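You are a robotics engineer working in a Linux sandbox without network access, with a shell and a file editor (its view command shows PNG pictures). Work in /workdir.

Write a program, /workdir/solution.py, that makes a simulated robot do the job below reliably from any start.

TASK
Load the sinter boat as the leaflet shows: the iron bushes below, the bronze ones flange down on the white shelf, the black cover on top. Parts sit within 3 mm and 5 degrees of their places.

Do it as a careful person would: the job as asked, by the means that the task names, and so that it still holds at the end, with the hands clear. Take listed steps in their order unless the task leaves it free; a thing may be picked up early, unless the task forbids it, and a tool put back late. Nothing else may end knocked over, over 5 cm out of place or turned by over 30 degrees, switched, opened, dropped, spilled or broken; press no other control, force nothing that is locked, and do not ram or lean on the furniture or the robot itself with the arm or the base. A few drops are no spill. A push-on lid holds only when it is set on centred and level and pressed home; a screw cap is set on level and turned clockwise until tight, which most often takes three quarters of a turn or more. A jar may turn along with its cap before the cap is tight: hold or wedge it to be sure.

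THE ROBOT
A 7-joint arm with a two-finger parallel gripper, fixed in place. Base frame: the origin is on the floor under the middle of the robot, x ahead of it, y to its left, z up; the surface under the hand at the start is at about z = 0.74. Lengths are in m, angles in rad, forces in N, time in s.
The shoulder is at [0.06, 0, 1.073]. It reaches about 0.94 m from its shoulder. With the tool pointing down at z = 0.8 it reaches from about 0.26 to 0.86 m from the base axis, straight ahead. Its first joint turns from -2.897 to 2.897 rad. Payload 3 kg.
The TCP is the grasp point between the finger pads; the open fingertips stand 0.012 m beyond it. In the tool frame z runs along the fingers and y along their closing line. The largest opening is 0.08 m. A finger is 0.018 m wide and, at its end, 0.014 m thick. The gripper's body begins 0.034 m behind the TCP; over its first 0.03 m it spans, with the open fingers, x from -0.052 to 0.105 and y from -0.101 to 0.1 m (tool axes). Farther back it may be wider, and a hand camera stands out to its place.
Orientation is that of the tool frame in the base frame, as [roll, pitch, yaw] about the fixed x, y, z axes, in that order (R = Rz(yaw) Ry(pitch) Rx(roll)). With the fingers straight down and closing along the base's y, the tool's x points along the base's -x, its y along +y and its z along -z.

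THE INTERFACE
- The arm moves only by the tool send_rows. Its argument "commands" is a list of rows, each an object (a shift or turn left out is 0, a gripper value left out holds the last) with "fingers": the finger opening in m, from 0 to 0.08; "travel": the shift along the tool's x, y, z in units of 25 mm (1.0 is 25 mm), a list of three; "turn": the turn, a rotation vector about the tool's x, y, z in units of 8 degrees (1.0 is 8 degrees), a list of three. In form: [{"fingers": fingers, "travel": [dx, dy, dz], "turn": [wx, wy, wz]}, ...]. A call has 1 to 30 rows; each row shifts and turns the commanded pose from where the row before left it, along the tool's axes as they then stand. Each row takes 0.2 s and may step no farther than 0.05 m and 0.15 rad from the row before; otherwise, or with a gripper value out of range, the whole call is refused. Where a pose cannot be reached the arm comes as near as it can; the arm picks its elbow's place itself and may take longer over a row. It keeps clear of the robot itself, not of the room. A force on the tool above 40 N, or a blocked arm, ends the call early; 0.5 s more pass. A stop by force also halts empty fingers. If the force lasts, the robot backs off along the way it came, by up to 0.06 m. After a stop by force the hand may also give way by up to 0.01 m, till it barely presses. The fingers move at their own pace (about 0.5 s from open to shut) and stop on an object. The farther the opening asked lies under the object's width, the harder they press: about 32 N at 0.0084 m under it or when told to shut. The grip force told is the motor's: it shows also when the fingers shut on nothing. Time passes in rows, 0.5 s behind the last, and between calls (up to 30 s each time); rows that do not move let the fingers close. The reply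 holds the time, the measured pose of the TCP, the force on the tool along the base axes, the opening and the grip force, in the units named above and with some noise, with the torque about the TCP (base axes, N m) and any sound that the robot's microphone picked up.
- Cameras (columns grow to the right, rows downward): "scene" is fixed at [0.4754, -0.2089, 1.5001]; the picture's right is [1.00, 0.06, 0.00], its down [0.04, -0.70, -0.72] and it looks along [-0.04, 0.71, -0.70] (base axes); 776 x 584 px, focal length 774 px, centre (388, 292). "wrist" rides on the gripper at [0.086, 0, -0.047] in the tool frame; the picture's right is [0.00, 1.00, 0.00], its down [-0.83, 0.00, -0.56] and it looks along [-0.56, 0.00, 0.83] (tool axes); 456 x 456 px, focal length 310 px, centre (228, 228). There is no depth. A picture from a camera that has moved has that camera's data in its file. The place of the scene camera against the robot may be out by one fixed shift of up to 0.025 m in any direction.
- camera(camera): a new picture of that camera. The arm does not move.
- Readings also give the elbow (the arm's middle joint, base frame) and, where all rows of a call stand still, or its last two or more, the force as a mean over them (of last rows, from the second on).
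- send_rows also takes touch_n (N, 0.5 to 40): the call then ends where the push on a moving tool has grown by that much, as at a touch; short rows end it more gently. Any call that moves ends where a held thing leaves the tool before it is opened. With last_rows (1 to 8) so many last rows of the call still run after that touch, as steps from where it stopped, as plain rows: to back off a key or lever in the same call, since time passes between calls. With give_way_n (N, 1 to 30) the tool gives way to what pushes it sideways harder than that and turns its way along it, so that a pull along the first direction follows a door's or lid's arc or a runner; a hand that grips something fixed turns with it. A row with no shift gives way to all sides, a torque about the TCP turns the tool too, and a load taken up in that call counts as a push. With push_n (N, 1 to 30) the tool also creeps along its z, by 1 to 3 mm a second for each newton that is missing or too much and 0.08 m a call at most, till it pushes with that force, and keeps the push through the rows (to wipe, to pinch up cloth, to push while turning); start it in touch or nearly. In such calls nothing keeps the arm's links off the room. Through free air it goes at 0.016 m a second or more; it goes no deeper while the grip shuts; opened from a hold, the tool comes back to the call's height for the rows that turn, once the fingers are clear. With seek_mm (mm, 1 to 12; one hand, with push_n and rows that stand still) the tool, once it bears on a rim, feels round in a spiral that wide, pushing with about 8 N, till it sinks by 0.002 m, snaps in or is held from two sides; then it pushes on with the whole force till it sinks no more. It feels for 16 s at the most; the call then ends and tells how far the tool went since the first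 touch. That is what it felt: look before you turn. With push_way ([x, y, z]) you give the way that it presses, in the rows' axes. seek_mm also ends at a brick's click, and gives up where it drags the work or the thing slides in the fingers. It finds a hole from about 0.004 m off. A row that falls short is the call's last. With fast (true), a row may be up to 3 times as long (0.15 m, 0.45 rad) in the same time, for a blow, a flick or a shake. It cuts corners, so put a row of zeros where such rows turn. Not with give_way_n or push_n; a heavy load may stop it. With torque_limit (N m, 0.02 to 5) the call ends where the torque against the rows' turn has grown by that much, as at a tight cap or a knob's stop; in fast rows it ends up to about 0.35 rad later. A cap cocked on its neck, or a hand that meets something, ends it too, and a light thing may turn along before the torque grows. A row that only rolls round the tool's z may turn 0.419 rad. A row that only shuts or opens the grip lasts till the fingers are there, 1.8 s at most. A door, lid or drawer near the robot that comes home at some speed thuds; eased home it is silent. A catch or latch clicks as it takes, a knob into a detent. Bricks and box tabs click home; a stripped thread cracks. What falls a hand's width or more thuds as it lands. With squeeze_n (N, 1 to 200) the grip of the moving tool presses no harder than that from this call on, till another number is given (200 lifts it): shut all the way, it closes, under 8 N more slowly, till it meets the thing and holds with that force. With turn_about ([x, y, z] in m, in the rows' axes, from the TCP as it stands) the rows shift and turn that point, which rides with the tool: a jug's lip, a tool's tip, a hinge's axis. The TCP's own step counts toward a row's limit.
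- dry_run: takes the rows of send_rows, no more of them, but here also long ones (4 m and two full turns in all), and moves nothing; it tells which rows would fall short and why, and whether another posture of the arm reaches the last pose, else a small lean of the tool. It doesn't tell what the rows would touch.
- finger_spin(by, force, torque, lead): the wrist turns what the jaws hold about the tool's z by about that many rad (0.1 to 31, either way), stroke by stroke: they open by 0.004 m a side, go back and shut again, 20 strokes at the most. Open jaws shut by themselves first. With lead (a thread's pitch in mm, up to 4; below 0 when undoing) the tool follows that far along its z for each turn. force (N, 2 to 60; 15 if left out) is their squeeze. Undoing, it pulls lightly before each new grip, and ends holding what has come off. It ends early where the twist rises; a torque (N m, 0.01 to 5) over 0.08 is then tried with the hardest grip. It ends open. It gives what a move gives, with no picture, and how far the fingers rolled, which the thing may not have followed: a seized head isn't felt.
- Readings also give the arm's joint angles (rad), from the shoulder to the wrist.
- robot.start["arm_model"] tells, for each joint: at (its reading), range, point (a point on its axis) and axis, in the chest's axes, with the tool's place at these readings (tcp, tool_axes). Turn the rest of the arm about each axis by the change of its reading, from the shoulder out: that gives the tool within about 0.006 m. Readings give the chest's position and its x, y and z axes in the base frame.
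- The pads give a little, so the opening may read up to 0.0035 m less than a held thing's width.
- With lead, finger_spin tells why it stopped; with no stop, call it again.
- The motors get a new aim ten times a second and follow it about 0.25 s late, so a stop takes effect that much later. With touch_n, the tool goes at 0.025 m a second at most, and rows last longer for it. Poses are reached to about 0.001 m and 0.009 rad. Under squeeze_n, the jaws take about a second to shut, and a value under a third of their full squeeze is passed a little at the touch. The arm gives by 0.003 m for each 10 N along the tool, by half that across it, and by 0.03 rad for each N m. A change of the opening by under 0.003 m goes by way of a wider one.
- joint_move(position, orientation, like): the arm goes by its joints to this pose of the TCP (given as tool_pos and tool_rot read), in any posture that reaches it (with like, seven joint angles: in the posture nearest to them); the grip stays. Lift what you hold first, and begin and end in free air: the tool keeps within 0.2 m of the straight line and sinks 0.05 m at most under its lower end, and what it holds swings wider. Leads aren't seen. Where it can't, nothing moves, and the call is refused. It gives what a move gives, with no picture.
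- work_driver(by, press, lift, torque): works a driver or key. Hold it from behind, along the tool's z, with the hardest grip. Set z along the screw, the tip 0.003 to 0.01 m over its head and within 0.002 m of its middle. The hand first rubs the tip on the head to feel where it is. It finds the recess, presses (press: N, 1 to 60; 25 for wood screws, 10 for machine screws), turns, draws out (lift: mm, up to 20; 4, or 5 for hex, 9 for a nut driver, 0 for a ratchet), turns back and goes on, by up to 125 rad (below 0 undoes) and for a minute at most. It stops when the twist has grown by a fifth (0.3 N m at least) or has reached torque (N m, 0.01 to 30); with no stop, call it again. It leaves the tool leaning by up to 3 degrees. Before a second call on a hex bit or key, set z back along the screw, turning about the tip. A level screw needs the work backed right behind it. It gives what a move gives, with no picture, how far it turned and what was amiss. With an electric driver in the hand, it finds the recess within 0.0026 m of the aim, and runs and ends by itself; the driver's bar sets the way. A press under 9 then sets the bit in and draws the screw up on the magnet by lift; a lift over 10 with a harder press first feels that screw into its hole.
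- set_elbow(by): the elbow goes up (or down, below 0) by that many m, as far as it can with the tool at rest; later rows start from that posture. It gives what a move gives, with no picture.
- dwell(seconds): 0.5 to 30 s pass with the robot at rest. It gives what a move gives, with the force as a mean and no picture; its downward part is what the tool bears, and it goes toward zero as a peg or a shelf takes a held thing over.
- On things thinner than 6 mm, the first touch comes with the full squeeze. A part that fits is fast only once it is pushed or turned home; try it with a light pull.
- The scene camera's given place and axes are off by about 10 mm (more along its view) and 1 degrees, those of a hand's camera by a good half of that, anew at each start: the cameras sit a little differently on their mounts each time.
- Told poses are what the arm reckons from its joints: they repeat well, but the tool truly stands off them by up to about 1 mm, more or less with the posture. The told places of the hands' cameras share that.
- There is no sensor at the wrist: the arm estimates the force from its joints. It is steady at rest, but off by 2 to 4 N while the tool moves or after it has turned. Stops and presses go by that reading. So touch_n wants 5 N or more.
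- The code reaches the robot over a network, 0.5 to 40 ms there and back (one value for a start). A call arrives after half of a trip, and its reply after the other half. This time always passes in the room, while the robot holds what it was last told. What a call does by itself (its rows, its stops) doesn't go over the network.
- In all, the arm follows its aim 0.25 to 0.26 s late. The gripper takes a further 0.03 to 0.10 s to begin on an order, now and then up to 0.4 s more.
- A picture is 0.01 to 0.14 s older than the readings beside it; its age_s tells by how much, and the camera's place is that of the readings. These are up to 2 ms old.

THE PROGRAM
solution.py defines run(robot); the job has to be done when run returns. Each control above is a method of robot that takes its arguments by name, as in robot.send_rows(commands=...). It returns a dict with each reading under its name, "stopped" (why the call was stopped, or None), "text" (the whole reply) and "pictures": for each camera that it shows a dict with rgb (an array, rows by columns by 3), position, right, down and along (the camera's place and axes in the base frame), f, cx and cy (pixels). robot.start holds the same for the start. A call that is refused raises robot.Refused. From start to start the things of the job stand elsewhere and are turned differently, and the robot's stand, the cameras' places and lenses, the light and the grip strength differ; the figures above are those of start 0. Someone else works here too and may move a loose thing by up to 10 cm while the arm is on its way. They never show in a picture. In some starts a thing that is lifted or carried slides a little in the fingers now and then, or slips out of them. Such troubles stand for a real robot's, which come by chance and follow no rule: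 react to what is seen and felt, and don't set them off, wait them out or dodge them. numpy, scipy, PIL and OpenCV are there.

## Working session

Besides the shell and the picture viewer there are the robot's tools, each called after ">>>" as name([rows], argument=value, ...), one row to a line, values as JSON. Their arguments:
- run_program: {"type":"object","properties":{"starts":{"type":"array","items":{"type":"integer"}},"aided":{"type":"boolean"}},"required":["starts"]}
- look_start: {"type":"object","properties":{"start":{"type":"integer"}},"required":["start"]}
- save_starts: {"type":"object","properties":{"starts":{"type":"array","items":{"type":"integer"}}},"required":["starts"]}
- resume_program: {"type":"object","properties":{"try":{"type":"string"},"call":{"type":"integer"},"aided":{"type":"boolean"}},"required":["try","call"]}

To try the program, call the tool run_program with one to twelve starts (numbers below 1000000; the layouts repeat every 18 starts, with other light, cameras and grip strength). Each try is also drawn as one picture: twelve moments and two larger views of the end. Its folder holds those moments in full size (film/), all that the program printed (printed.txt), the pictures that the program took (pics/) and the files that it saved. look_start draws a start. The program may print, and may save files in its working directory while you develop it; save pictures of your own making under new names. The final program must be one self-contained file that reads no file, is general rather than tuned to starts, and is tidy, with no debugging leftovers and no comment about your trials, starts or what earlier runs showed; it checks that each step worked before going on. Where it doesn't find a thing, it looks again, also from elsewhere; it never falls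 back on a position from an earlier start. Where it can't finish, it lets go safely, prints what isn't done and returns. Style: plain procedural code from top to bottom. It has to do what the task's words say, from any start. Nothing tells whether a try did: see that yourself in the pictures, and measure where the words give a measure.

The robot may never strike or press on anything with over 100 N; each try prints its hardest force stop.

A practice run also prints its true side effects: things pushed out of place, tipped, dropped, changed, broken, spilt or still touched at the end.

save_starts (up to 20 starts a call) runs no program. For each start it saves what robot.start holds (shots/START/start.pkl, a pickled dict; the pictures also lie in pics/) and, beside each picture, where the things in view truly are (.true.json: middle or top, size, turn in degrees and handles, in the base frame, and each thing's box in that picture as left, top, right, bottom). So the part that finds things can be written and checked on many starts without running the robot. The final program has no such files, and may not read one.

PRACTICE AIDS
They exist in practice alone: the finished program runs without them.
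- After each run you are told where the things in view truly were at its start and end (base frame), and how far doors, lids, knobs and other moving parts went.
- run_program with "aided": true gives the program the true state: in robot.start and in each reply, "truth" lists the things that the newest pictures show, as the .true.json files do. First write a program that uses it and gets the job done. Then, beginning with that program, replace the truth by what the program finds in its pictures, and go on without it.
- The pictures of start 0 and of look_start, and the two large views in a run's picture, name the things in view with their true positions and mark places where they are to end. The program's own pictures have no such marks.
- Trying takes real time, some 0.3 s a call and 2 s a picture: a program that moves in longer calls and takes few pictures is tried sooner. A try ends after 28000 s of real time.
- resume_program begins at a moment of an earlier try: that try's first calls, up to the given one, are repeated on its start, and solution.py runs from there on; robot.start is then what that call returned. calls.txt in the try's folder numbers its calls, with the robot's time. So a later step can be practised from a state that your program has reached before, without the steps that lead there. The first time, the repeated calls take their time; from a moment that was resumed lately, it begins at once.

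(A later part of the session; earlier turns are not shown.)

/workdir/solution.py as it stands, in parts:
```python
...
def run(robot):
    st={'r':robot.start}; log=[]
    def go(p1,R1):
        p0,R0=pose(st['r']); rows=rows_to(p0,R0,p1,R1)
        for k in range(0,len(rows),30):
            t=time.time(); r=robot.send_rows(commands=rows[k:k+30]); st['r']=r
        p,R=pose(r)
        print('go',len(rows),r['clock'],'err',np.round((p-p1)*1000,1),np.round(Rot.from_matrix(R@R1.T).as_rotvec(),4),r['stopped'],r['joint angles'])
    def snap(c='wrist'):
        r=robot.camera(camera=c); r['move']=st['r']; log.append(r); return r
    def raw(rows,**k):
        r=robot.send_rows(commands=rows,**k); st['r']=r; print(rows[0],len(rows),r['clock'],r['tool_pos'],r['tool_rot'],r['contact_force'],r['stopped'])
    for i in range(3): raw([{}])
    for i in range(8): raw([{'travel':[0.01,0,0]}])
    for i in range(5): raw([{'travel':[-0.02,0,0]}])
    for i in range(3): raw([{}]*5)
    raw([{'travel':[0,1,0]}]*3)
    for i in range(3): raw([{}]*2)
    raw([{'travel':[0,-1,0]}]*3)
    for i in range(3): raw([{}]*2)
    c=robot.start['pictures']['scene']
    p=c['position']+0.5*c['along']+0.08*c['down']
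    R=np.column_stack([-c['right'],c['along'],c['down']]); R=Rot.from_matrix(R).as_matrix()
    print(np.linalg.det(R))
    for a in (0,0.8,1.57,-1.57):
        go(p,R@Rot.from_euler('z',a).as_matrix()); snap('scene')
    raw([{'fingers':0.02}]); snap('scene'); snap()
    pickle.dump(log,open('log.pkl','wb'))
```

View /workdir/v/a.png

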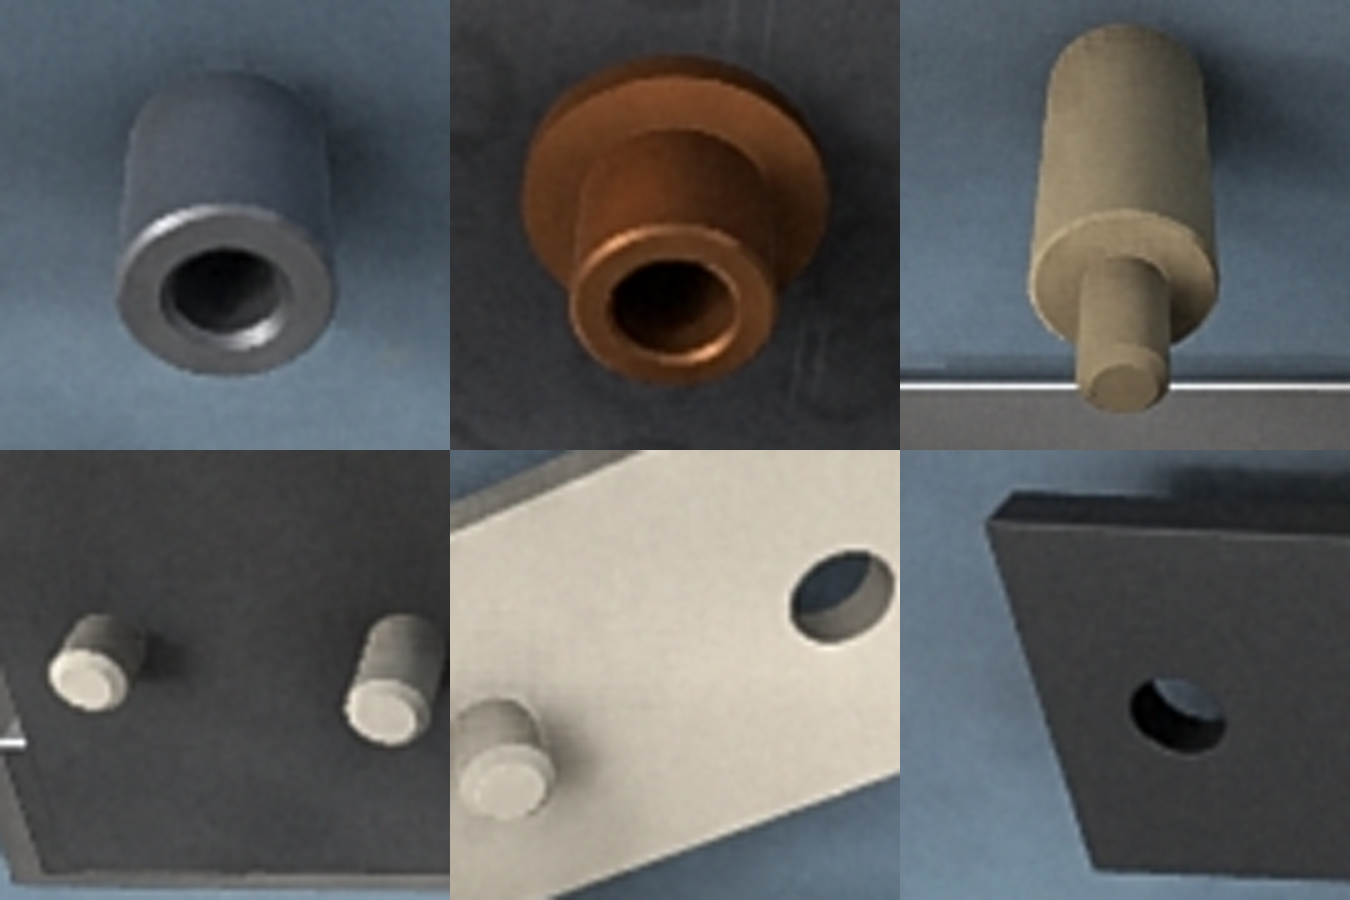

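```bash
cd /workdir; cat > src/a_head.py <<'EOF'
"""Load the sinter boat: iron bushes, props, shelf, bronze bushes, props, cover.

Every thing is a dict with its kind, the middle of its foot (pos) and its axes (rot).
Things are found by colour in the hand camera's pictures and measured by fitting the
edges of their known shapes. Grasps are chosen with a model of the hand and the arm.
"""
import cv2
import numpy as np
from scipy.spatial.transform import Rotation

EOF
cat > src/b_shapes.py <<'EOF'
# ---------------------------------------------------------------- shapes (m)

TABLE = 0.74
UP = np.array([0.0, 0.0, 1.0])
PITCH = 0.042
END = 0.086
BASE_TOP = 0.016
PLATE = 0.008
SHOULDER = 0.044

# rods: x, y, bottom, top, radius;  blocks: x, y, bottom, top, half length, half width;
# rings (mouths of holes): x, y, z, radius, and the way they face along z
SHAPES = {
    "iron": {
        "rods": [(0, 0, 0.0006, 0.0274, 0.012)],
        "rings": [(0, 0, 0.0273, 0.0063, 1), (0, 0, 0.0007, 0.0063, -1)]},
    "bronze": {
        "rods": [(0, 0, 0, 0.004, 0.016), (0, 0, 0.004, 0.0214, 0.010)],
        "rings": [(0, 0, 0.0214, 0.0063, 1), (0, 0, 0.0006, 0.0063, -1)]},
    "prop": {
        "rods": [(0, 0, 0, SHOULDER, 0.011), (0, 0, SHOULDER, 0.0585, 0.005)],
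        "rings": [(0, 0, 0, 0.0063, -1)]},
    "shelf": {
        "blocks": [(0, 0, 0, PLATE, 0.105, 0.027)],
        "rods": [(x, 0, PLATE, 0.0185, 0.005) for x in (-PITCH, 0, PITCH)],
        "rings": [(x, 0, PLATE, 0.006, 1) for x in (-END, END)]},
    "cover": {
        "blocks": [(0, 0, 0, PLATE, 0.105, 0.027)],
        "rings": [(x, 0, PLATE, 0.006, 1) for x in (-END, END)]},
    "boat": {
        "blocks": [(0, 0, 0, BASE_TOP, 0.105, 0.045)],
        "rods": [(x, 0, BASE_TOP, 0.0305, 0.005) for x in (-PITCH, 0, PITCH)]
        + [(x, 0, BASE_TOP, 0.0245, 0.005) for x in (-END, END)]},
    "fixture": {"blocks": [(0, 0, 0, 0.004, 0.125, 0.065)]},
    "tray": {"blocks": [(0, 0, 0, 0.006, 0.085, 0.1225)]},
    "rest": {"blocks": [(x, 0, 0, 0.014, 0.006, 0.075) for x in (-0.055, 0.055)]},
    "leaflet": {"blocks": [(0, 0, -0.002, 0, 0.21, 0.15)]},
}

EOF
cat > src/c_geom.py <<'EOF'
# ---------------------------------------------------------------- geometry


def turn(vector):
    """Rotation matrix of a rotation vector."""
    return cv2.Rodrigues(np.array(vector, float))[0]


def about_z(angle):
    return turn([0, 0, angle])


def turn_between(a, b):
    """Rotation vector, in base axes, that takes orientation a to orientation b."""
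    return Rotation.from_matrix(b @ a.T).as_rotvec()


def norm(v):
    return np.linalg.norm(v, axis=-1)


def unit(v):
    return v / np.maximum(norm(v), 1e-12)[..., None]


def wrap(angle):
    return (angle + np.pi) % (2 * np.pi) - np.pi


def heading(v):
    return np.arctan2(v[1], v[0])


def axes_along(z):
    """Axes whose z lies along the given direction."""
    z = unit(np.array(z, float))
    x = unit(np.cross([0, 1, 0] if abs(z[1]) < 0.9 else [1, 0, 0], z))
    return np.column_stack([x, np.cross(z, x), z])


def thing(kind, pos, rot=None):
    return {"kind": kind, "pos": np.array(pos, float),
            "rot": np.eye(3) if rot is None else np.array(rot, float)}


def at(body, local):
    """Points given in a body's axes, in the base frame."""
    return body["pos"] + np.asarray(local, float) @ body["rot"].T


def within(body, points):
    """Points given in the base frame, in a body's axes."""
    return (np.asarray(points, float) - body["pos"]) @ body["rot"]


def lean(body):
    return np.arccos(np.clip(body["rot"][2, 2], -1, 1))


def solids(kind, which):
    return SHAPES[kind].get(which, [])


def crosses_box(start, way, low, high):
    """Which of the segments from start to start + way pass through the box."""
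    way = np.where(np.abs(way) < 1e-9, 1e-9, way)
    a, b = (np.array(low) - start) / way, (np.array(high) - start) / way
    return np.maximum(np.minimum(a, b).max(-1), 0) < np.minimum(np.maximum(a, b).min(-1), 1)


def hidden_by(body, points, eye, skin):
    """Which points the body, shrunk by skin, hides from the eye."""
    start = within(body, points)
    way = within(body, eye) - start
    hidden = np.zeros(len(points), bool)
    for x, y, z0, z1, hx, hy in solids(body["kind"], "blocks"):
        hidden |= crosses_box(start, way, np.array([x - hx, y - hy, z0]) + skin,
                              np.array([x + hx, y + hy, z1]) - skin)
    rise = np.where(np.abs(way[:, 2]) < 1e-9, 1e-9, way[:, 2])
    for x, y, z0, z1, radius in solids(body["kind"], "rods"):
        a, b = (z0 + skin - start[:, 2]) / rise, (z1 - skin - start[:, 2]) / rise
        first, last = np.maximum(np.minimum(a, b), 0), np.minimum(np.maximum(a, b), 1)
        flat, along = start[:, :2] - [x, y], way[:, :2]
        nearest = -(flat * along).sum(1) / np.maximum((along * along).sum(1), 1e-12)
        nearest = np.minimum(np.maximum(nearest, first), last)
        hidden |= (first < last) & (norm(flat + nearest[:, None] * along) < radius - skin)
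    return hidden


def hand_boxes(opening):
    """The hand as boxes (low corner, high corner) in tool axes; the fingers come first."""
    h = opening / 2
    boxes = []
    for inner, outer, half, z0, z1 in ((h, h + 0.015, 0.0095, -0.009, 0.012),
                                       (h + 0.006, h + 0.021, 0.011, -0.018, -0.009),
                                       (h + 0.010, h + 0.027, 0.012, -0.034, -0.018)):
        boxes.append([(-half, inner, z0), (half, outer, z1)])
        boxes.append([(-half, -outer, z0), (half, -inner, z1)])
    boxes += [[(-0.021, -0.102, -0.060), (0.021, 0.102, -0.034)],
              [(-0.031, -0.104, -0.110), (0.031, 0.104, -0.060)],
              [(-0.053, -0.019, -0.086), (-0.028, 0.019, -0.044)],
              [(0.074, -0.016, -0.088), (0.112, 0.016, -0.050)],
              [(0.028, -0.008, -0.102), (0.080, 0.008, -0.070)],
              [(-0.046, -0.090, -0.160), (0.046, 0.090, -0.110)],
              [(-0.070, -0.070, -0.300), (0.070, 0.070, -0.160)]]
    return np.array(boxes)

EOF
cat > src/d_fit.py <<'EOF'
# ---------------------------------------------------------------- fitting shapes to pictures

# The hand camera's given place in tool axes, and the correction to it found by calibrate().
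LENS = np.array([0.086, 0.0, -0.047])
mount = {"shift": np.zeros(3), "turn": np.eye(3)}


def make_view(picture, tool, opening):
    """A picture with its camera's data, in a tone scale that also brings out dark edges."""
    rgb = picture["rgb"].astype(np.float32)
    return {"rgb": rgb, "tone": cv2.GaussianBlur(np.sqrt(rgb + 4) * 16, (0, 0), 0.6),
            "given_pos": np.array(picture["position"], float),
            "given_rot": np.column_stack([picture[k] for k in ("right", "down", "along")]),
            "f": picture["f"], "centre": np.array([picture["cx"], picture["cy"]]) - 0.5,
            "tool": tool, "opening": opening, "held": None}


def camera(view):
    if view["tool"] is None:
        return {"pos": view["given_pos"], "rot": view["given_rot"]}
    return {"pos": view["given_pos"] + view["given_rot"] @ mount["shift"],
            "rot": view["given_rot"] @ mount["turn"]}


def project(view, points):
    local = within(camera(view), points)
    return view["centre"] + view["f"] * local[..., :2] / np.maximum(local[..., 2:], 1e-3)


def at_height(view, pixels, z):
    """Where the rays through the pixels meet the level z."""
    eye = camera(view)
    flat = (np.asarray(pixels, float) - view["centre"]) / view["f"]
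    rays = np.concatenate([flat, np.ones(flat.shape[:-1] + (1,))], -1) @ eye["rot"].T
    return eye["pos"] + rays * (z - eye["pos"][2]) / np.minimum(rays[..., 2:], -1e-3)


def sample(image, pixels):
    flat = np.asarray(pixels, np.float32).reshape(-1, 2)
    padded = np.zeros((-(-len(flat) // 1024) * 1024, 2), np.float32)
    padded[:len(flat)] = flat
    values = cv2.remap(image, padded.reshape(-1, 1024, 2), None, cv2.INTER_LINEAR,
                       borderMode=cv2.BORDER_REPLICATE)
    return values.reshape(len(padded), -1)[:len(flat)].reshape(pixels.shape[:-1] + image.shape[2:])


def in_sight(view, points, others=()):
    """Which points lie in the picture, clear of the fingers, their load and the other things."""
    pixels = project(view, points)
    size = np.array(view["rgb"].shape[1::-1])
    seen = ((pixels > 3) & (pixels < size - 4)).all(-1)
    eye = camera(view)["pos"]
    if view["tool"] is not None:
        start = within(view["tool"], points)
        way = within(view["tool"], eye) - start
        for low, high in hand_boxes(view["opening"])[:6]:
            seen &= ~crosses_box(start, way, low - 0.0015, high + 0.0015)
    for other in others:
        seen &= ~hidden_by(other, points, eye, 0.0003)
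    return seen


def edges(kind, eye, step):
    """Points and directions along a shape's edges and outline, seen from eye (own axes)."""
    points, ways = [], []

    def line(a, b):
        a, b = np.array(a), np.array(b)
        n = int(np.clip(norm(b - a) / step, 1, 40))
        points.append(a + ((np.arange(n) + 0.5) / n)[:, None] * (b - a))
        ways.append(np.tile(unit(b - a), (n, 1)))

    def ring(x, y, z, radius):
        n = int(np.clip(2 * np.pi * radius / step, 10, 60))
        t = np.arange(n) * 2 * np.pi / n
        points.append(np.column_stack([x + radius * np.cos(t), y + radius * np.sin(t), z + 0 * t]))
        ways.append(np.column_stack([-np.sin(t), np.cos(t), 0 * t]))

    for x, y, z0, z1, radius in solids(kind, "rods"):
        ring(x, y, z0, radius)
        ring(x, y, z1, radius)
        to_eye = eye[:2] - [x, y]
        if norm(to_eye) > 1.5 * radius:
            for side in (-1, 1):
                t = heading(to_eye) + side * np.arccos(radius / norm(to_eye))
                rim = [x + radius * np.cos(t), y + radius * np.sin(t)]
                line(rim + [z0], rim + [z1])
    for x, y, z, radius, facing in solids(kind, "rings"):
        if (eye[2] - z) * facing > 0.25 * norm(eye - [x, y, z]):
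            ring(x, y, z, radius)
    for x, y, z0, z1, hx, hy in solids(kind, "blocks"):
        corners = [(x - hx, y - hy), (x + hx, y - hy), (x + hx, y + hy), (x - hx, y + hy)]
        for a, b in zip(corners, corners[1:] + corners[:1]):
            line(a + (z1,), b + (z1,))
    return np.vstack(points), np.vstack(ways)


def outline(view, body, others=(), pixels_apart=3.0):
    """The body's edge points that the view shows: places, pixels, normals; and their share."""
    eye = camera(view)["pos"]
    step = pixels_apart * norm(eye - body["pos"]) / view["f"]
    points, ways = edges(body["kind"], within(body, eye), step)
    points, ways = at(body, points), ways @ body["rot"].T
    facing = ~hidden_by(body, points, eye, 0.0002)
    seen = facing & in_sight(view, points, others)
    points, ways = points[seen], ways[seen]
    pixels = project(view, points)
    along = unit(project(view, points + 1e-4 * ways) - pixels)
    return points, pixels, along[:, ::-1] * [1, -1], seen.sum() / max(facing.sum(), 1)


def edge_offsets(view, pixels, normals, reach):
    """How far along each normal the likeliest edge lies, and how strong it is."""
    steps = np.arange(-reach - 1, reach + 1.01, 0.5)
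    across = pixels[:, None] + steps[:, None] * normals[:, None]
    aside = (normals[:, ::-1] * [1, -1])[:, None]
    profile = sum(sample(view["tone"], across + k * aside) for k in (-1, 0, 1)) / 3
    change = profile[:, 2:] - profile[:, :-2]
    grey = change.mean(-1, keepdims=True)
    slope = np.sqrt(grey[..., 0] ** 2 + 3 * ((change - grey) ** 2).sum(-1))
    left, middle, right = slope[:, :-2], slope[:, 1:-1], slope[:, 2:]
    merit = np.sqrt(middle) * np.exp(-0.5 * (steps[2:-2] / (0.7 * reach)) ** 2)
    merit = merit * ((middle >= left) & (middle > right))
    rows, best = np.arange(len(pixels)), merit.argmax(1)
    a, b, c = left[rows, best], middle[rows, best], right[rows, best]
    between = np.clip(0.5 * (a - c) / np.minimum(a - 2 * b + c, -1e-6), -0.5, 0.5)
    return steps[2:-2][best] + 0.5 * between, b * (merit[rows, best] > 0)


def edge_equations(view, body, others, reach):
    """Weighted equations of the edge offsets in the body's twist and in the camera's."""
    points, pixels, normals, _ = outline(view, body, others)
    if len(points) < 8:
        return np.zeros((0, 6)), np.zeros((0, 6)), np.zeros(0)
    offsets, strength = edge_offsets(view, pixels, normals, reach)
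    eye = camera(view)
    local = within(eye, points)
    pull = np.column_stack([normals, -(normals * local[:, :2]).sum(1) / local[:, 2]])
    pull *= view["f"] / local[:, 2:]
    pull_base = pull @ eye["rot"].T
    weight = strength ** 2 / (strength ** 2 + 36) / (1 + (offsets / (0.3 * reach)) ** 2)
    root = np.sqrt(weight) / (0.6 * reach)
    of_body = np.hstack([pull_base, np.cross(points - body["pos"], pull_base)])
    of_camera = -np.hstack([pull, np.cross(local, pull)])
    return of_body * root[:, None], of_camera * root[:, None], offsets * root


def blockers(view, others):
    return list(others) + ([view["held"]] if view["held"] else [])


def fit(body, views, play, others=(), reaches=(5, 4, 3, 2, 1.5, 1.5), axes=np.eye(3)):
    """The body moved onto its edges in the views; play: its likely shifts and turns along axes."""
    first, body = body, dict(body)
    frame = np.kron(np.eye(2), axes)
    stiffness = frame @ np.diag(1 / np.square(play)) @ frame.T
    for reach in reaches:
        gone = np.r_[body["pos"] - first["pos"], turn_between(first["rot"], body["rot"])]
        left, right = stiffness.copy(), -stiffness @ gone
        for view in views:
            slopes, _, offsets = edge_equations(view, body, blockers(view, others), reach)
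            left += slopes.T @ slopes
            right += slopes.T @ offsets
        move = np.linalg.solve(left, right)
        body["pos"] = body["pos"] + move[:3]
        body["rot"] = turn(move[3:]) @ body["rot"]
    return body


def calibrate(bodies, views, reaches):
    """Fits the hand camera's mount together with level bodies that the views show."""
    n = 6 * len(bodies)
    heights = [body["pos"][2] for body in bodies]
    stiffness = 1 / np.square([1, 1, 0.002, 0.003, 0.003, 1] * len(bodies) + [0.01] * 3 + [0.02] * 3)
    for reach in reaches:
        gone = [np.r_[0, 0, body["pos"][2] - z, np.cross(UP, body["rot"][:, 2])]
                for body, z in zip(bodies, heights)]
        gone += [mount["shift"], turn_between(np.eye(3), mount["turn"])]
        left, right = np.diag(stiffness), -stiffness * np.concatenate(gone)
        for i, body in enumerate(bodies):
            index = np.r_[6 * i:6 * i + 6, n:n + 6]
            for view in views:
                others = [b for b in bodies if b is not body]
                of_body, of_camera, offsets = edge_equations(view, body, others, reach)
                slopes = np.hstack([of_body, of_camera])
                left[np.ix_(index, index)] += slopes.T @ slopes
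                right[index] += slopes.T @ offsets
        move = np.linalg.solve(left, right).reshape(-1, 2, 3)
        for body, (shift, twist) in zip(bodies, move):
            body["pos"] = body["pos"] + shift
            body["rot"] = turn(twist) @ body["rot"]
        mount["shift"] = mount["shift"] + mount["turn"] @ move[-1, 0]
        mount["turn"] = mount["turn"] @ turn(move[-1, 1])

EOF
cat > dev.py <<'EOF'
import pickle,glob,json,sys,time
for f in sorted(glob.glob('/workdir/src/[a-z]_*.py')): exec(compile(open(f).read(),f,'exec'))
np.set_printoptions(precision=4,suppress=True,linewidth=170)
def toolof(r): return {'pos':np.array(r['tool_pos']),'rot':Rotation.from_euler('xyz',r['tool_rot']).as_matrix()}
def draw(view,bodies,scale=3,crop=None,others=()):
    im=cv2.resize(view['rgb'].astype(np.uint8),None,fx=scale,fy=scale,interpolation=cv2.INTER_CUBIC)
    for b in bodies:
        p,px,n,_=outline(view,b,others)
        for q in px: cv2.circle(im,tuple(int(v*16) for v in (q+0.5)*scale-0.5),14,(255,0,255),-1,cv2.LINE_AA,4)
    if crop is not None:
        c=(project(view,crop[0])*scale).astype(int);s=crop[1]
        im=cv2.copyMakeBorder(im,s,s,s,s,cv2.BORDER_CONSTANT); c=np.clip(c,0,np.array(im.shape[1::-1])-2*s); im=im[c[1]:c[1]+2*s,c[0]:c[0]+2*s]
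    return im
def sheet(ims,cols,name='v/a.png'):
    h=max(i.shape[0] for i in ims);w=max(i.shape[1] for i in ims)
    M=np.zeros((h*((len(ims)+cols-1)//cols),w*cols,3),np.uint8)
    for k,i in enumerate(ims): M[k//cols*h:k//cols*h+i.shape[0],k%cols*w:k%cols*w+i.shape[1]]=i
    cv2.imwrite(name,M[...,::-1])
EOF
cat > t1.py <<'EOF'
exec(open('dev.py').read())
L=pickle.load(open('runs/004_start0/log.pkl','rb'))
V=[make_view(r['pictures']['wrist'],toolof(r['move']),0.08) for r in L if 'wrist' in r['pictures']]
for v in V[:3]:
    print(within(v['tool'],v['given_pos']),(v['tool']['rot'].T@v['given_rot']).ravel())
B=[thing('boat',[0.449,0.541,0.744],about_z(-np.pi/4))]
calibrate(B,V[:1],(10,8,6,4,3));print(B,mount)
calibrate(B,V[:7],(12,10,8,6,5,4,3,3,2,2,1.5,1.5));print(B,mount)
sheet([draw(v,B,3,(B[0]['pos']+0.016*UP,500))[250:750] for v in V[1:4]],1)
EOF
python3 t1.py
```

```text
[ 0.0858  0.0001 -0.0469] [ 0.0004 -0.8269 -0.5625  1.      0.0006 -0.0002  0.0004 -0.5625  0.8269]
[ 0.0859  0.0005 -0.0471] [ 0.0003 -0.827  -0.5623  1.      0.      0.0003 -0.0002 -0.5622  0.827 ]
[ 0.0855  0.0006 -0.047 ] [ 0.0006 -0.8268 -0.5625  1.0001  0.0004  0.0005 -0.0002 -0.5626  0.8268]
[{'kind': 'boat', 'pos': array([0.4409, 0.5366, 0.7441]), 'rot': array([[ 0.7131,  0.7011, -0.0004],
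       [-0.7011,  0.7131, -0.0006],
       [-0.0001,  0.0007,  1.    ]])}] {'shift': array([ 0.    , -0.0013,  0.0034]), 'turn': array([[ 1.    ,  0.0018, -0.0044],
       [-0.0019,  0.9994, -0.0347],
       [ 0.0043,  0.0347,  0.9994]])}
[{'kind': 'boat', 'pos': array([0.4416, 0.5423, 0.7434]), 'rot': array([[ 0.7069,  0.7073, -0.0004],
       [-0.7073,  0.7069,  0.0021],
       [ 0.0017, -0.0012,  1.    ]])}] {'shift': array([ 0.0076, -0.0112,  0.0005]), 'turn': array([[ 0.9999, -0.0057, -0.0158],
       [ 0.0056,  1.    , -0.0045],
       [ 0.0158,  0.0044,  0.9999]])}
```

View /workdir/v/a.png

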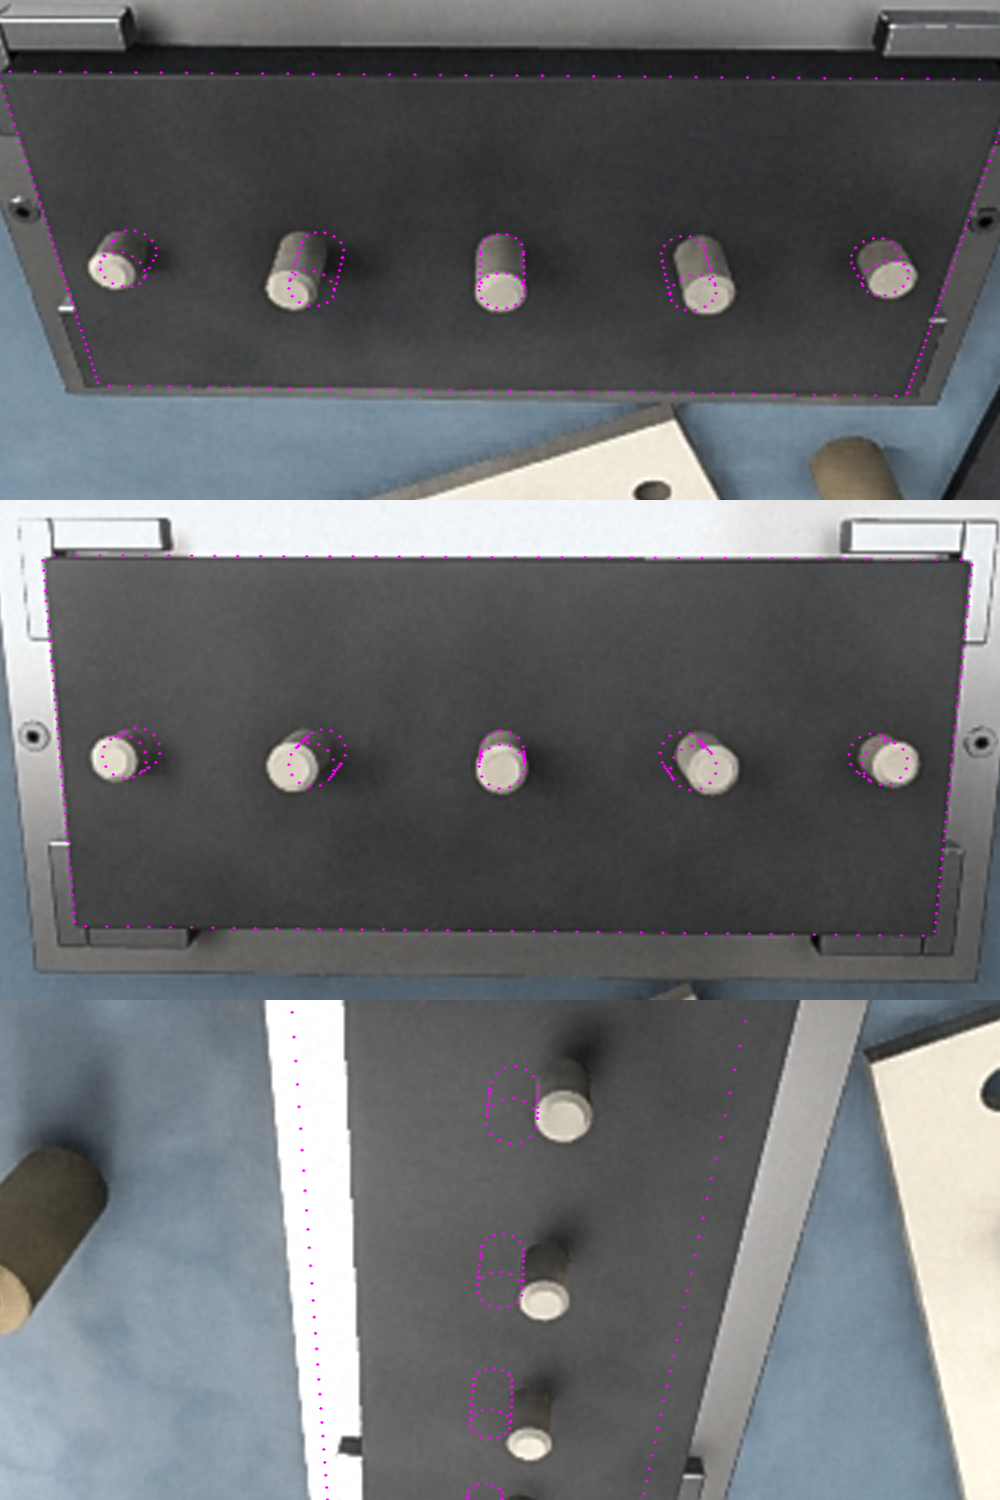

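```bash
cd /workdir; python3 - <<'EOF'
s=open('src/d_fit.py').read()
s=s[:s.index('def edge_equations')]+'''def blockers(view, others):
    return list(others) + ([view["held"]] if view["held"] else [])


def fit(body, views, play, others=(), reaches=(5, 4, 3, 2, 1.5, 1.5), axes=np.eye(3)):
    """The body moved onto its edges in the views; play: its likely shifts and turns along axes."""
    first, body = body, dict(body)
    frame = np.kron(np.eye(2), axes)
    stiffness = frame @ np.diag(1 / np.square(play)) @ frame.T
    for reach in reaches:
        gone = np.r_[body["pos"] - first["pos"], turn_between(first["rot"], body["rot"])]
        left, right = stiffness.copy(), -stiffness @ gone
        for view in views:
            points, pixels, normals, _ = outline(view, body, blockers(view, others))
            if len(points) < 8:
                continue
            offsets, strength = edge_offsets(view, pixels, normals, reach)
            eye = camera(view)
            local = within(eye, points)
            pull = np.column_stack([normals, -(normals * local[:, :2]).sum(1) / local[:, 2]])
            pull = (pull * view["f"] / local[:, 2:]) @ eye["rot"].T
            slopes = np.hstack([pull, np.cross(points - body["pos"], pull)])
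            weight = strength ** 2 / (strength ** 2 + 36) / (1 + (offsets / (0.3 * reach)) ** 2)
            weight /= (0.6 * reach) ** 2
            left += slopes.T @ (slopes * weight[:, None])
            right += slopes.T @ (offsets * weight)
        move = np.linalg.solve(left, right)
        body["pos"] = body["pos"] + move[:3]
        body["rot"] = turn(move[3:]) @ body["rot"]
    return body


def calibrate(boat, views, seen_boats):
    """Fits the camera's mount and the boat to where each view, on its own, shows the boat."""
    marks = [(x, 0, 0.03) for x in (-END, 0, END)]
    marks += [(x, y, BASE_TOP) for x in (-0.08, 0, 0.08) for y in (-0.04, 0.04)]
    pixels = [project(view, at(seen, marks)) for view, seen in zip(views, seen_boats)]
    shown = [in_sight(view, at(seen, marks)) for view, seen in zip(views, seen_boats)]

    def placed(x):
        mount["shift"], mount["turn"] = x[:3], turn(x[3:6])
        return thing("boat", boat["pos"] + x[6:9], turn(x[9:]) @ boat["rot"])

    def misses(x):
        points = at(placed(x), marks)
        off = [(project(v, points) - p)[s].ravel() for v, p, s in zip(views, pixels, shown)]
        return np.concatenate(off + [0.5 * x / ([0.01] * 3 + [0.02] * 3 + [1, 1, 0.003, 0.002, 0.002, 1])])

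    best = least_squares(misses, np.zeros(12), x_scale=0.01, loss="soft_l1")
    return placed(best.x), np.sqrt(np.mean(best.fun[:-12] ** 2))

'''
open('src/d_fit.py','w').write(s)
s=open('src/a_head.py').read().replace('from scipy.spatial','from scipy.optimize import least_squares\nfrom scipy.spatial');open('src/a_head.py','w').write(s)
s=open('src/b_shapes.py').read().replace('PITCH = 0.042','PITCH = 0.046').replace('END = 0.086','END = 0.088');open('src/b_shapes.py','w').write(s)
EOF
cat >> dev.py <<'EOF'
def cost(b,views,others=()):
    c=0;n=0
    for v in views:
        p,px,nn,_=outline(v,b,others)
        if len(p)<8: continue
        o,s=edge_offsets(v,px,nn,2); w=s**2/(s**2+36); c+=(w*np.exp(-0.5*(o/0.5)**2)).sum(); n+=len(p)
    return c/max(n,1)
def scan(name,vals,fn,consts):
    src=open('/workdir/src/b_shapes.py').read()
    out=[]
    for v in vals:
        s=src
        for a,b in consts.items(): s=s.replace(a,b)
        assert name[0] in s,name
        exec(s.replace(name[0],name[1]%v),globals()); out.append(fn())
    exec(src,globals()); print(name[0],'|',' '.join('%.4f:%.3f'%(v,o) for v,o in zip(vals,out)))
EOF
cat > t1.py <<'EOF'
exec(open('dev.py').read())
L=pickle.load(open('runs/004_start0/log.pkl','rb'))
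V=[make_view(r['pictures']['wrist'],toolof(r['move']),0.08) for r in L if 'wrist' in r['pictures']]
b0=thing('boat',[0.449,0.541,0.744],about_z(-np.pi/4))
def own(v,b0):
    c=[fit(thing('boat',b0['pos']+[dx,dy,0],b0['rot']),[v],[.02]*3+[.03]*3,reaches=(10,8,6,5,4,3,2,1.5,1.5)) for dx in(-.006,0,.006) for dy in (-.006,0,.006)]
    return max(c,key=lambda b:cost(b,[v]))
idx=[0,1,2,3,4,6]
S=[own(V[i],b0) for i in idx]; W=[V[i] for i in idx]
print([round(cost(s,[v]),2) for s,v in zip(S,W)])
f=lambda: np.mean([cost(fit(s,[v],[.02]*3+[.03]*3,reaches=(3,2,1.5)),[v]) for s,v in zip(S,W)])
scan(('PITCH = 0.046','PITCH = %f'),np.arange(0.044,0.0476,0.0005),f,{})
scan(('END = 0.088','END = %f'),np.arange(0.087,0.0906,0.0005),f,{})
scan(('BASE_TOP = 0.016','BASE_TOP = %f'),np.arange(0.012,0.0186,0.001),f,{})
scan(('BASE_TOP, 0.0305, 0.005','BASE_TOP, 0.0305, %f'),np.arange(0.0046,0.006,0.0002),f,{})
scan(('BASE_TOP, 0.0245, 0.005','BASE_TOP, 0.0245, %f'),np.arange(0.0046,0.006,0.0002),f,{})
scan(('BASE_TOP, 0.0305, 0.005','BASE_TOP, %f, 0.005'),np.arange(0.028,0.035,0.001),f,{})
scan(('BASE_TOP, 0.0245, 0.005','BASE_TOP, %f, 0.005'),np.arange(0.022,0.029,0.001),f,{})
print(calibrate(b0,W,S),mount['shift'],turn_between(np.eye(3),mount['turn']))
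EOF
python3 t1.py
```

```text
[np.float64(0.79), np.float64(0.62), np.float64(0.7), np.float64(0.67), np.float64(0.67), np.float64(0.65)]
PITCH = 0.046 | 0.0440:0.614 0.0445:0.614 0.0450:0.647 0.0455:0.677 0.0460:0.684 0.0465:0.679 0.0470:0.653 0.0475:0.628
END = 0.088 | 0.0870:0.627 0.0875:0.653 0.0880:0.684 0.0885:0.676 0.0890:0.648 0.0895:0.630 0.0900:0.623 0.0905:0.619
BASE_TOP = 0.016 | 0.0120:0.427 0.0130:0.480 0.0140:0.602 0.0150:0.682 0.0160:0.684 0.0170:0.628 0.0180:0.517
BASE_TOP, 0.0305, 0.005 | 0.0046:0.622 0.0048:0.647 0.0050:0.684 0.0052:0.724 0.0054:0.745 0.0056:0.725 0.0058:0.670 0.0060:0.610
BASE_TOP, 0.0245, 0.005 | 0.0046:0.665 0.0048:0.679 0.0050:0.684 0.0052:0.678 0.0054:0.656 0.0056:0.634 0.0058:0.614 0.0060:0.601
BASE_TOP, 0.0305, 0.005 | 0.0280:0.648 0.0290:0.656 0.0300:0.677 0.0310:0.680 0.0320:0.680 0.0330:0.657 0.0340:0.644 0.0350:0.633
BASE_TOP, 0.0245, 0.005 | 0.0220:0.650 0.0230:0.654 0.0240:0.669 0.0250:0.694 0.0260:0.675 0.0270:0.655 0.0280:0.648 0.0290:0.642
({'kind': 'boat', 'pos': array([0.449 , 0.5409, 0.745 ]), 'rot': array([[ 0.7072,  0.707 ,  0.0012],
       [-0.707 ,  0.7072,  0.    ],
       [-0.0008, -0.0009,  1.    ]])}, np.float64(0.2615363072019393)) [ 0.0011 -0.007   0.001 ] [ 0.0043 -0.0146  0.0069]
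```

```bash
cd /workdir; sed -i 's/BASE_TOP, 0.0305, 0.005)/BASE_TOP, 0.0307, 0.0054)/; s/BASE_TOP, 0.0245, 0.005)/BASE_TOP, 0.0248, 0.005)/' src/b_shapes.py
cat > t1.py <<'EOF'
exec(open('dev.py').read())
L=pickle.load(open('runs/004_start0/log.pkl','rb'))
V=[make_view(r['pictures']['wrist'],toolof(r['move']),0.08) for r in L if 'wrist' in r['pictures']]
mount['shift']=np.array([0.0011,-0.007,0.001]);mount['turn']=turn([0.0043,-0.0146,0.0069])
def rng(a,n=7,d=0.0003): return a+d*(np.arange(n)-n//2)
def go(kind,pos,yaw,idx,scans):
    b=thing(kind,pos,about_z(np.radians(yaw))); W=[V[i] for i in idx]
    b=fit(b,W,[.005]*3+[.003]*2+[.05 if kind in('shelf','cover','tray','rest','fixture') else 1e-3]); print(kind,b['pos'],np.degrees(heading(b['rot'][:,0])),[round(cost(b,[v]),2) for v in W])
    f=lambda: np.mean([cost(fit(b,[v],[.003]*3+[.003]*3,reaches=(3,2,1.5)),[v]) for v in W])
    for a,fm,vals in scans: scan((a,fm),vals,f,{})
    return b
B=[go('iron',[0.301,0.507,0.74],0,[4,6],[('0.0274, 0.012','0.0274, %f',rng(.012)),('0.0273, 0.0063','0.0273, %f',rng(.0063)),('0.0273, 0.0063','%f, 0.0063',rng(.0273)),('0.0006, 0.0274','0.0006, %f',rng(.0274))]),
go('bronze',[0.245,0.765,0.746],0,[5],[('0.0214, 0.010','0.0214, %f',rng(.0105)),('0.0214, 0.0063','0.0214, %f',rng(.0063)),('0.004, 0.016), (0, 0, 0.004','%(0)f, 0.016), (0, 0, 0.004'.replace('%(0)f','%f'),rng(.004,7,.0005)),('0.004, 0.0214','%f, 0.0214',rng(.004,7,.0005)),('0.004, 0.0214','0.004, %f',rng(.0214))]),
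go('prop',[0.365,0.456,0.74],0,[4,6],[('SHOULDER = 0.044','SHOULDER = %f',rng(.043,9,.001)),('0.0585, 0.005','0.0585, %f',rng(.005)),('0.0585, 0.005','%f, 0.005',rng(.0585,7,.0005))]),
go('shelf',[0.569,0.616,0.74],-19,[1,2,7],[('0.0185, 0.005','0.0185, %f',rng(.0052)),('0.0185, 0.005','%f, 0.005',rng(.0185,7,.0005)),('PITCH = 0.046','PITCH = %f',rng(.046)),('END = 0.088','END = %f',rng(.088)),('PLATE, 0.006','PLATE, %f',rng(.006))]),
go('cover',[0.687,0.376,0.754],-48,[8,9],[('END = 0.088','END = %f',rng(.088)),('PLATE, 0.006','PLATE, %f',rng(.006))]),
go('fixture',[0.449,0.541,0.74],-45,[0,1,2,3],[('0.125, 0.065','%f, 0.065',rng(.125,9,.002)),('0.125, 0.065','0.125, %f',rng(.065,9,.002))]),
go('rest',[0.654,0.345,0.74],-48,[8,9],[]),go('tray',[0.288,0.756,0.74],41,[5,0],[])]
sheet([draw(V[i],[b],s,(b['pos']+0.012*UP,225)) for b,i,s in zip(B[:3]+[B[3],B[5],B[6]],[4,5,6,7,2,8],[5,5,4,2,1.2,1.3])],3)
EOF
python3 t1.py; python3 - <<'EOF'
import json,glob,numpy as np
for f in sorted(glob.glob('/workdir/shots/*/pics/*.true.json')):
    T=json.load(open(f))['things']
    l=[t for t in T if t['name']=='leaflet']
    if l: print(f,l[0])
EOF
```

```text
iron [0.3007 0.5076 0.7415] -2.0986921381608833e-06 [np.float64(0.51), np.float64(0.43)]
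0.0274, 0.012 | 0.0111:0.226 0.0114:0.311 0.0117:0.429 0.0120:0.479 0.0123:0.504 0.0126:0.494 0.0129:0.429
0.0273, 0.0063 | 0.0054:0.495 0.0057:0.543 0.0060:0.540 0.0063:0.479 0.0066:0.446 0.0069:0.431 0.0072:0.429
0.0273, 0.0063 | 0.0264:0.514 0.0267:0.514 0.0270:0.514 0.0273:0.479 0.0276:0.482 0.0279:0.477 0.0282:0.459
0.0006, 0.0274 | 0.0265:0.457 0.0268:0.481 0.0271:0.486 0.0274:0.479 0.0277:0.501 0.0280:0.488 0.0283:0.474
bronze [0.2456 0.7654 0.7466] -5.8639718431644766e-06 [np.float64(0.55)]
0.0214, 0.010 | 0.0096:0.591 0.0099:0.543 0.0102:0.525 0.0105:0.408 0.0108:0.371 0.0111:0.378 0.0114:0.415
0.0214, 0.0063 | 0.0054:0.575 0.0057:0.623 0.0060:0.617 0.0063:0.547 0.0066:0.541 0.0069:0.558 0.0072:0.552
0.004, 0.016), (0, 0, 0.004 | 0.0025:0.473 0.0030:0.487 0.0035:0.516 0.0040:0.547 0.0045:0.577 0.0050:0.569 0.0055:0.526
0.004, 0.0214 | 0.0025:0.559 0.0030:0.557 0.0035:0.558 0.0040:0.547 0.0045:0.564 0.0050:0.551 0.0055:0.527
0.004, 0.0214 | 0.0205:0.686 0.0208:0.640 0.0211:0.592 0.0214:0.547 0.0217:0.548 0.0220:0.557 0.0223:0.590
prop [0.3652 0.4558 0.7415] 6.316434773822465e-07 [np.float64(0.67), np.float64(0.66)]
SHOULDER = 0.044 | 0.0390:0.572 0.0400:0.579 0.0410:0.582 0.0420:0.617 0.0430:0.721 0.0440:0.677 0.0450:0.619 0.0460:0.609 0.0470:0.594
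0.0585, 0.005 | 0.0041:0.566 0.0044:0.582 0.0047:0.618 0.0050:0.677 0.0053:0.599 0.0056:0.536 0.0059:0.520
0.0585, 0.005 | 0.0570:0.627 0.0575:0.625 0.0580:0.637 0.0585:0.677 0.0590:0.690 0.0595:0.672 0.0600:0.632
shelf [0.569  0.6157 0.7412] -18.67772461398311 [np.float64(0.72), np.float64(0.51), np.float64(0.62)]
0.0185, 0.005 | 0.0043:0.641 0.0046:0.682 0.0049:0.725 0.0052:0.748 0.0055:0.724 0.0058:0.662 0.0061:0.603
0.0185, 0.005 | 0.0170:0.701 0.0175:0.718 0.0180:0.733 0.0185:0.737 0.0190:0.717 0.0195:0.697 0.0200:0.678
PITCH = 0.046 | 0.0451:0.706 0.0454:0.721 0.0457:0.733 0.0460:0.737 0.0463:0.728 0.0466:0.707 0.0469:0.683
END = 0.088 | 0.0871:0.716 0.0874:0.727 0.0877:0.734 0.0880:0.737 0.0883:0.737 0.0886:0.733 0.0889:0.722
PLATE, 0.006 | 0.0051:0.742 0.0054:0.768 0.0057:0.772 0.0060:0.737 0.0063:0.695 0.0066:0.669 0.0069:0.656
cover [0.6871 0.3758 0.7552] -47.511118641045876 [np.float64(0.8), np.float64(0.64)]
END = 0.088 | 0.0871:0.737 0.0874:0.769 0.0877:0.789 0.0880:0.767 0.0883:0.762 0.0886:0.748 0.0889:0.724
PLATE, 0.006 | 0.0051:0.716 0.0054:0.773 0.0057:0.831 0.0060:0.767 0.0063:0.684 0.0066:0.642 0.0069:0.620
fixture [0.4495 0.541  0.7403] -44.99638459624594 [np.float64(0.68), np.float64(0.68), np.float64(0.45), np.float64(0.52)]
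0.125, 0.065 | 0.1170:0.503 0.1190:0.535 0.1210:0.479 0.1230:0.534 0.1250:0.759 0.1270:0.590 0.1290:0.493 0.1310:0.424 0.1330:0.411
0.125, 0.065 | 0.0570:0.426 0.0590:0.459 0.0610:0.435 0.0630:0.557 0.0650:0.759 0.0670:0.541 0.0690:0.373 0.0710:0.359 0.0730:0.354
rest [0.6539 0.3454 0.741 ] -47.567142886800646 [np.float64(0.41), np.float64(0.51)]
tray [0.2877 0.7548 0.742 ] 41.496418989621745 [np.float64(0.87), np.float64(0.6)]
```

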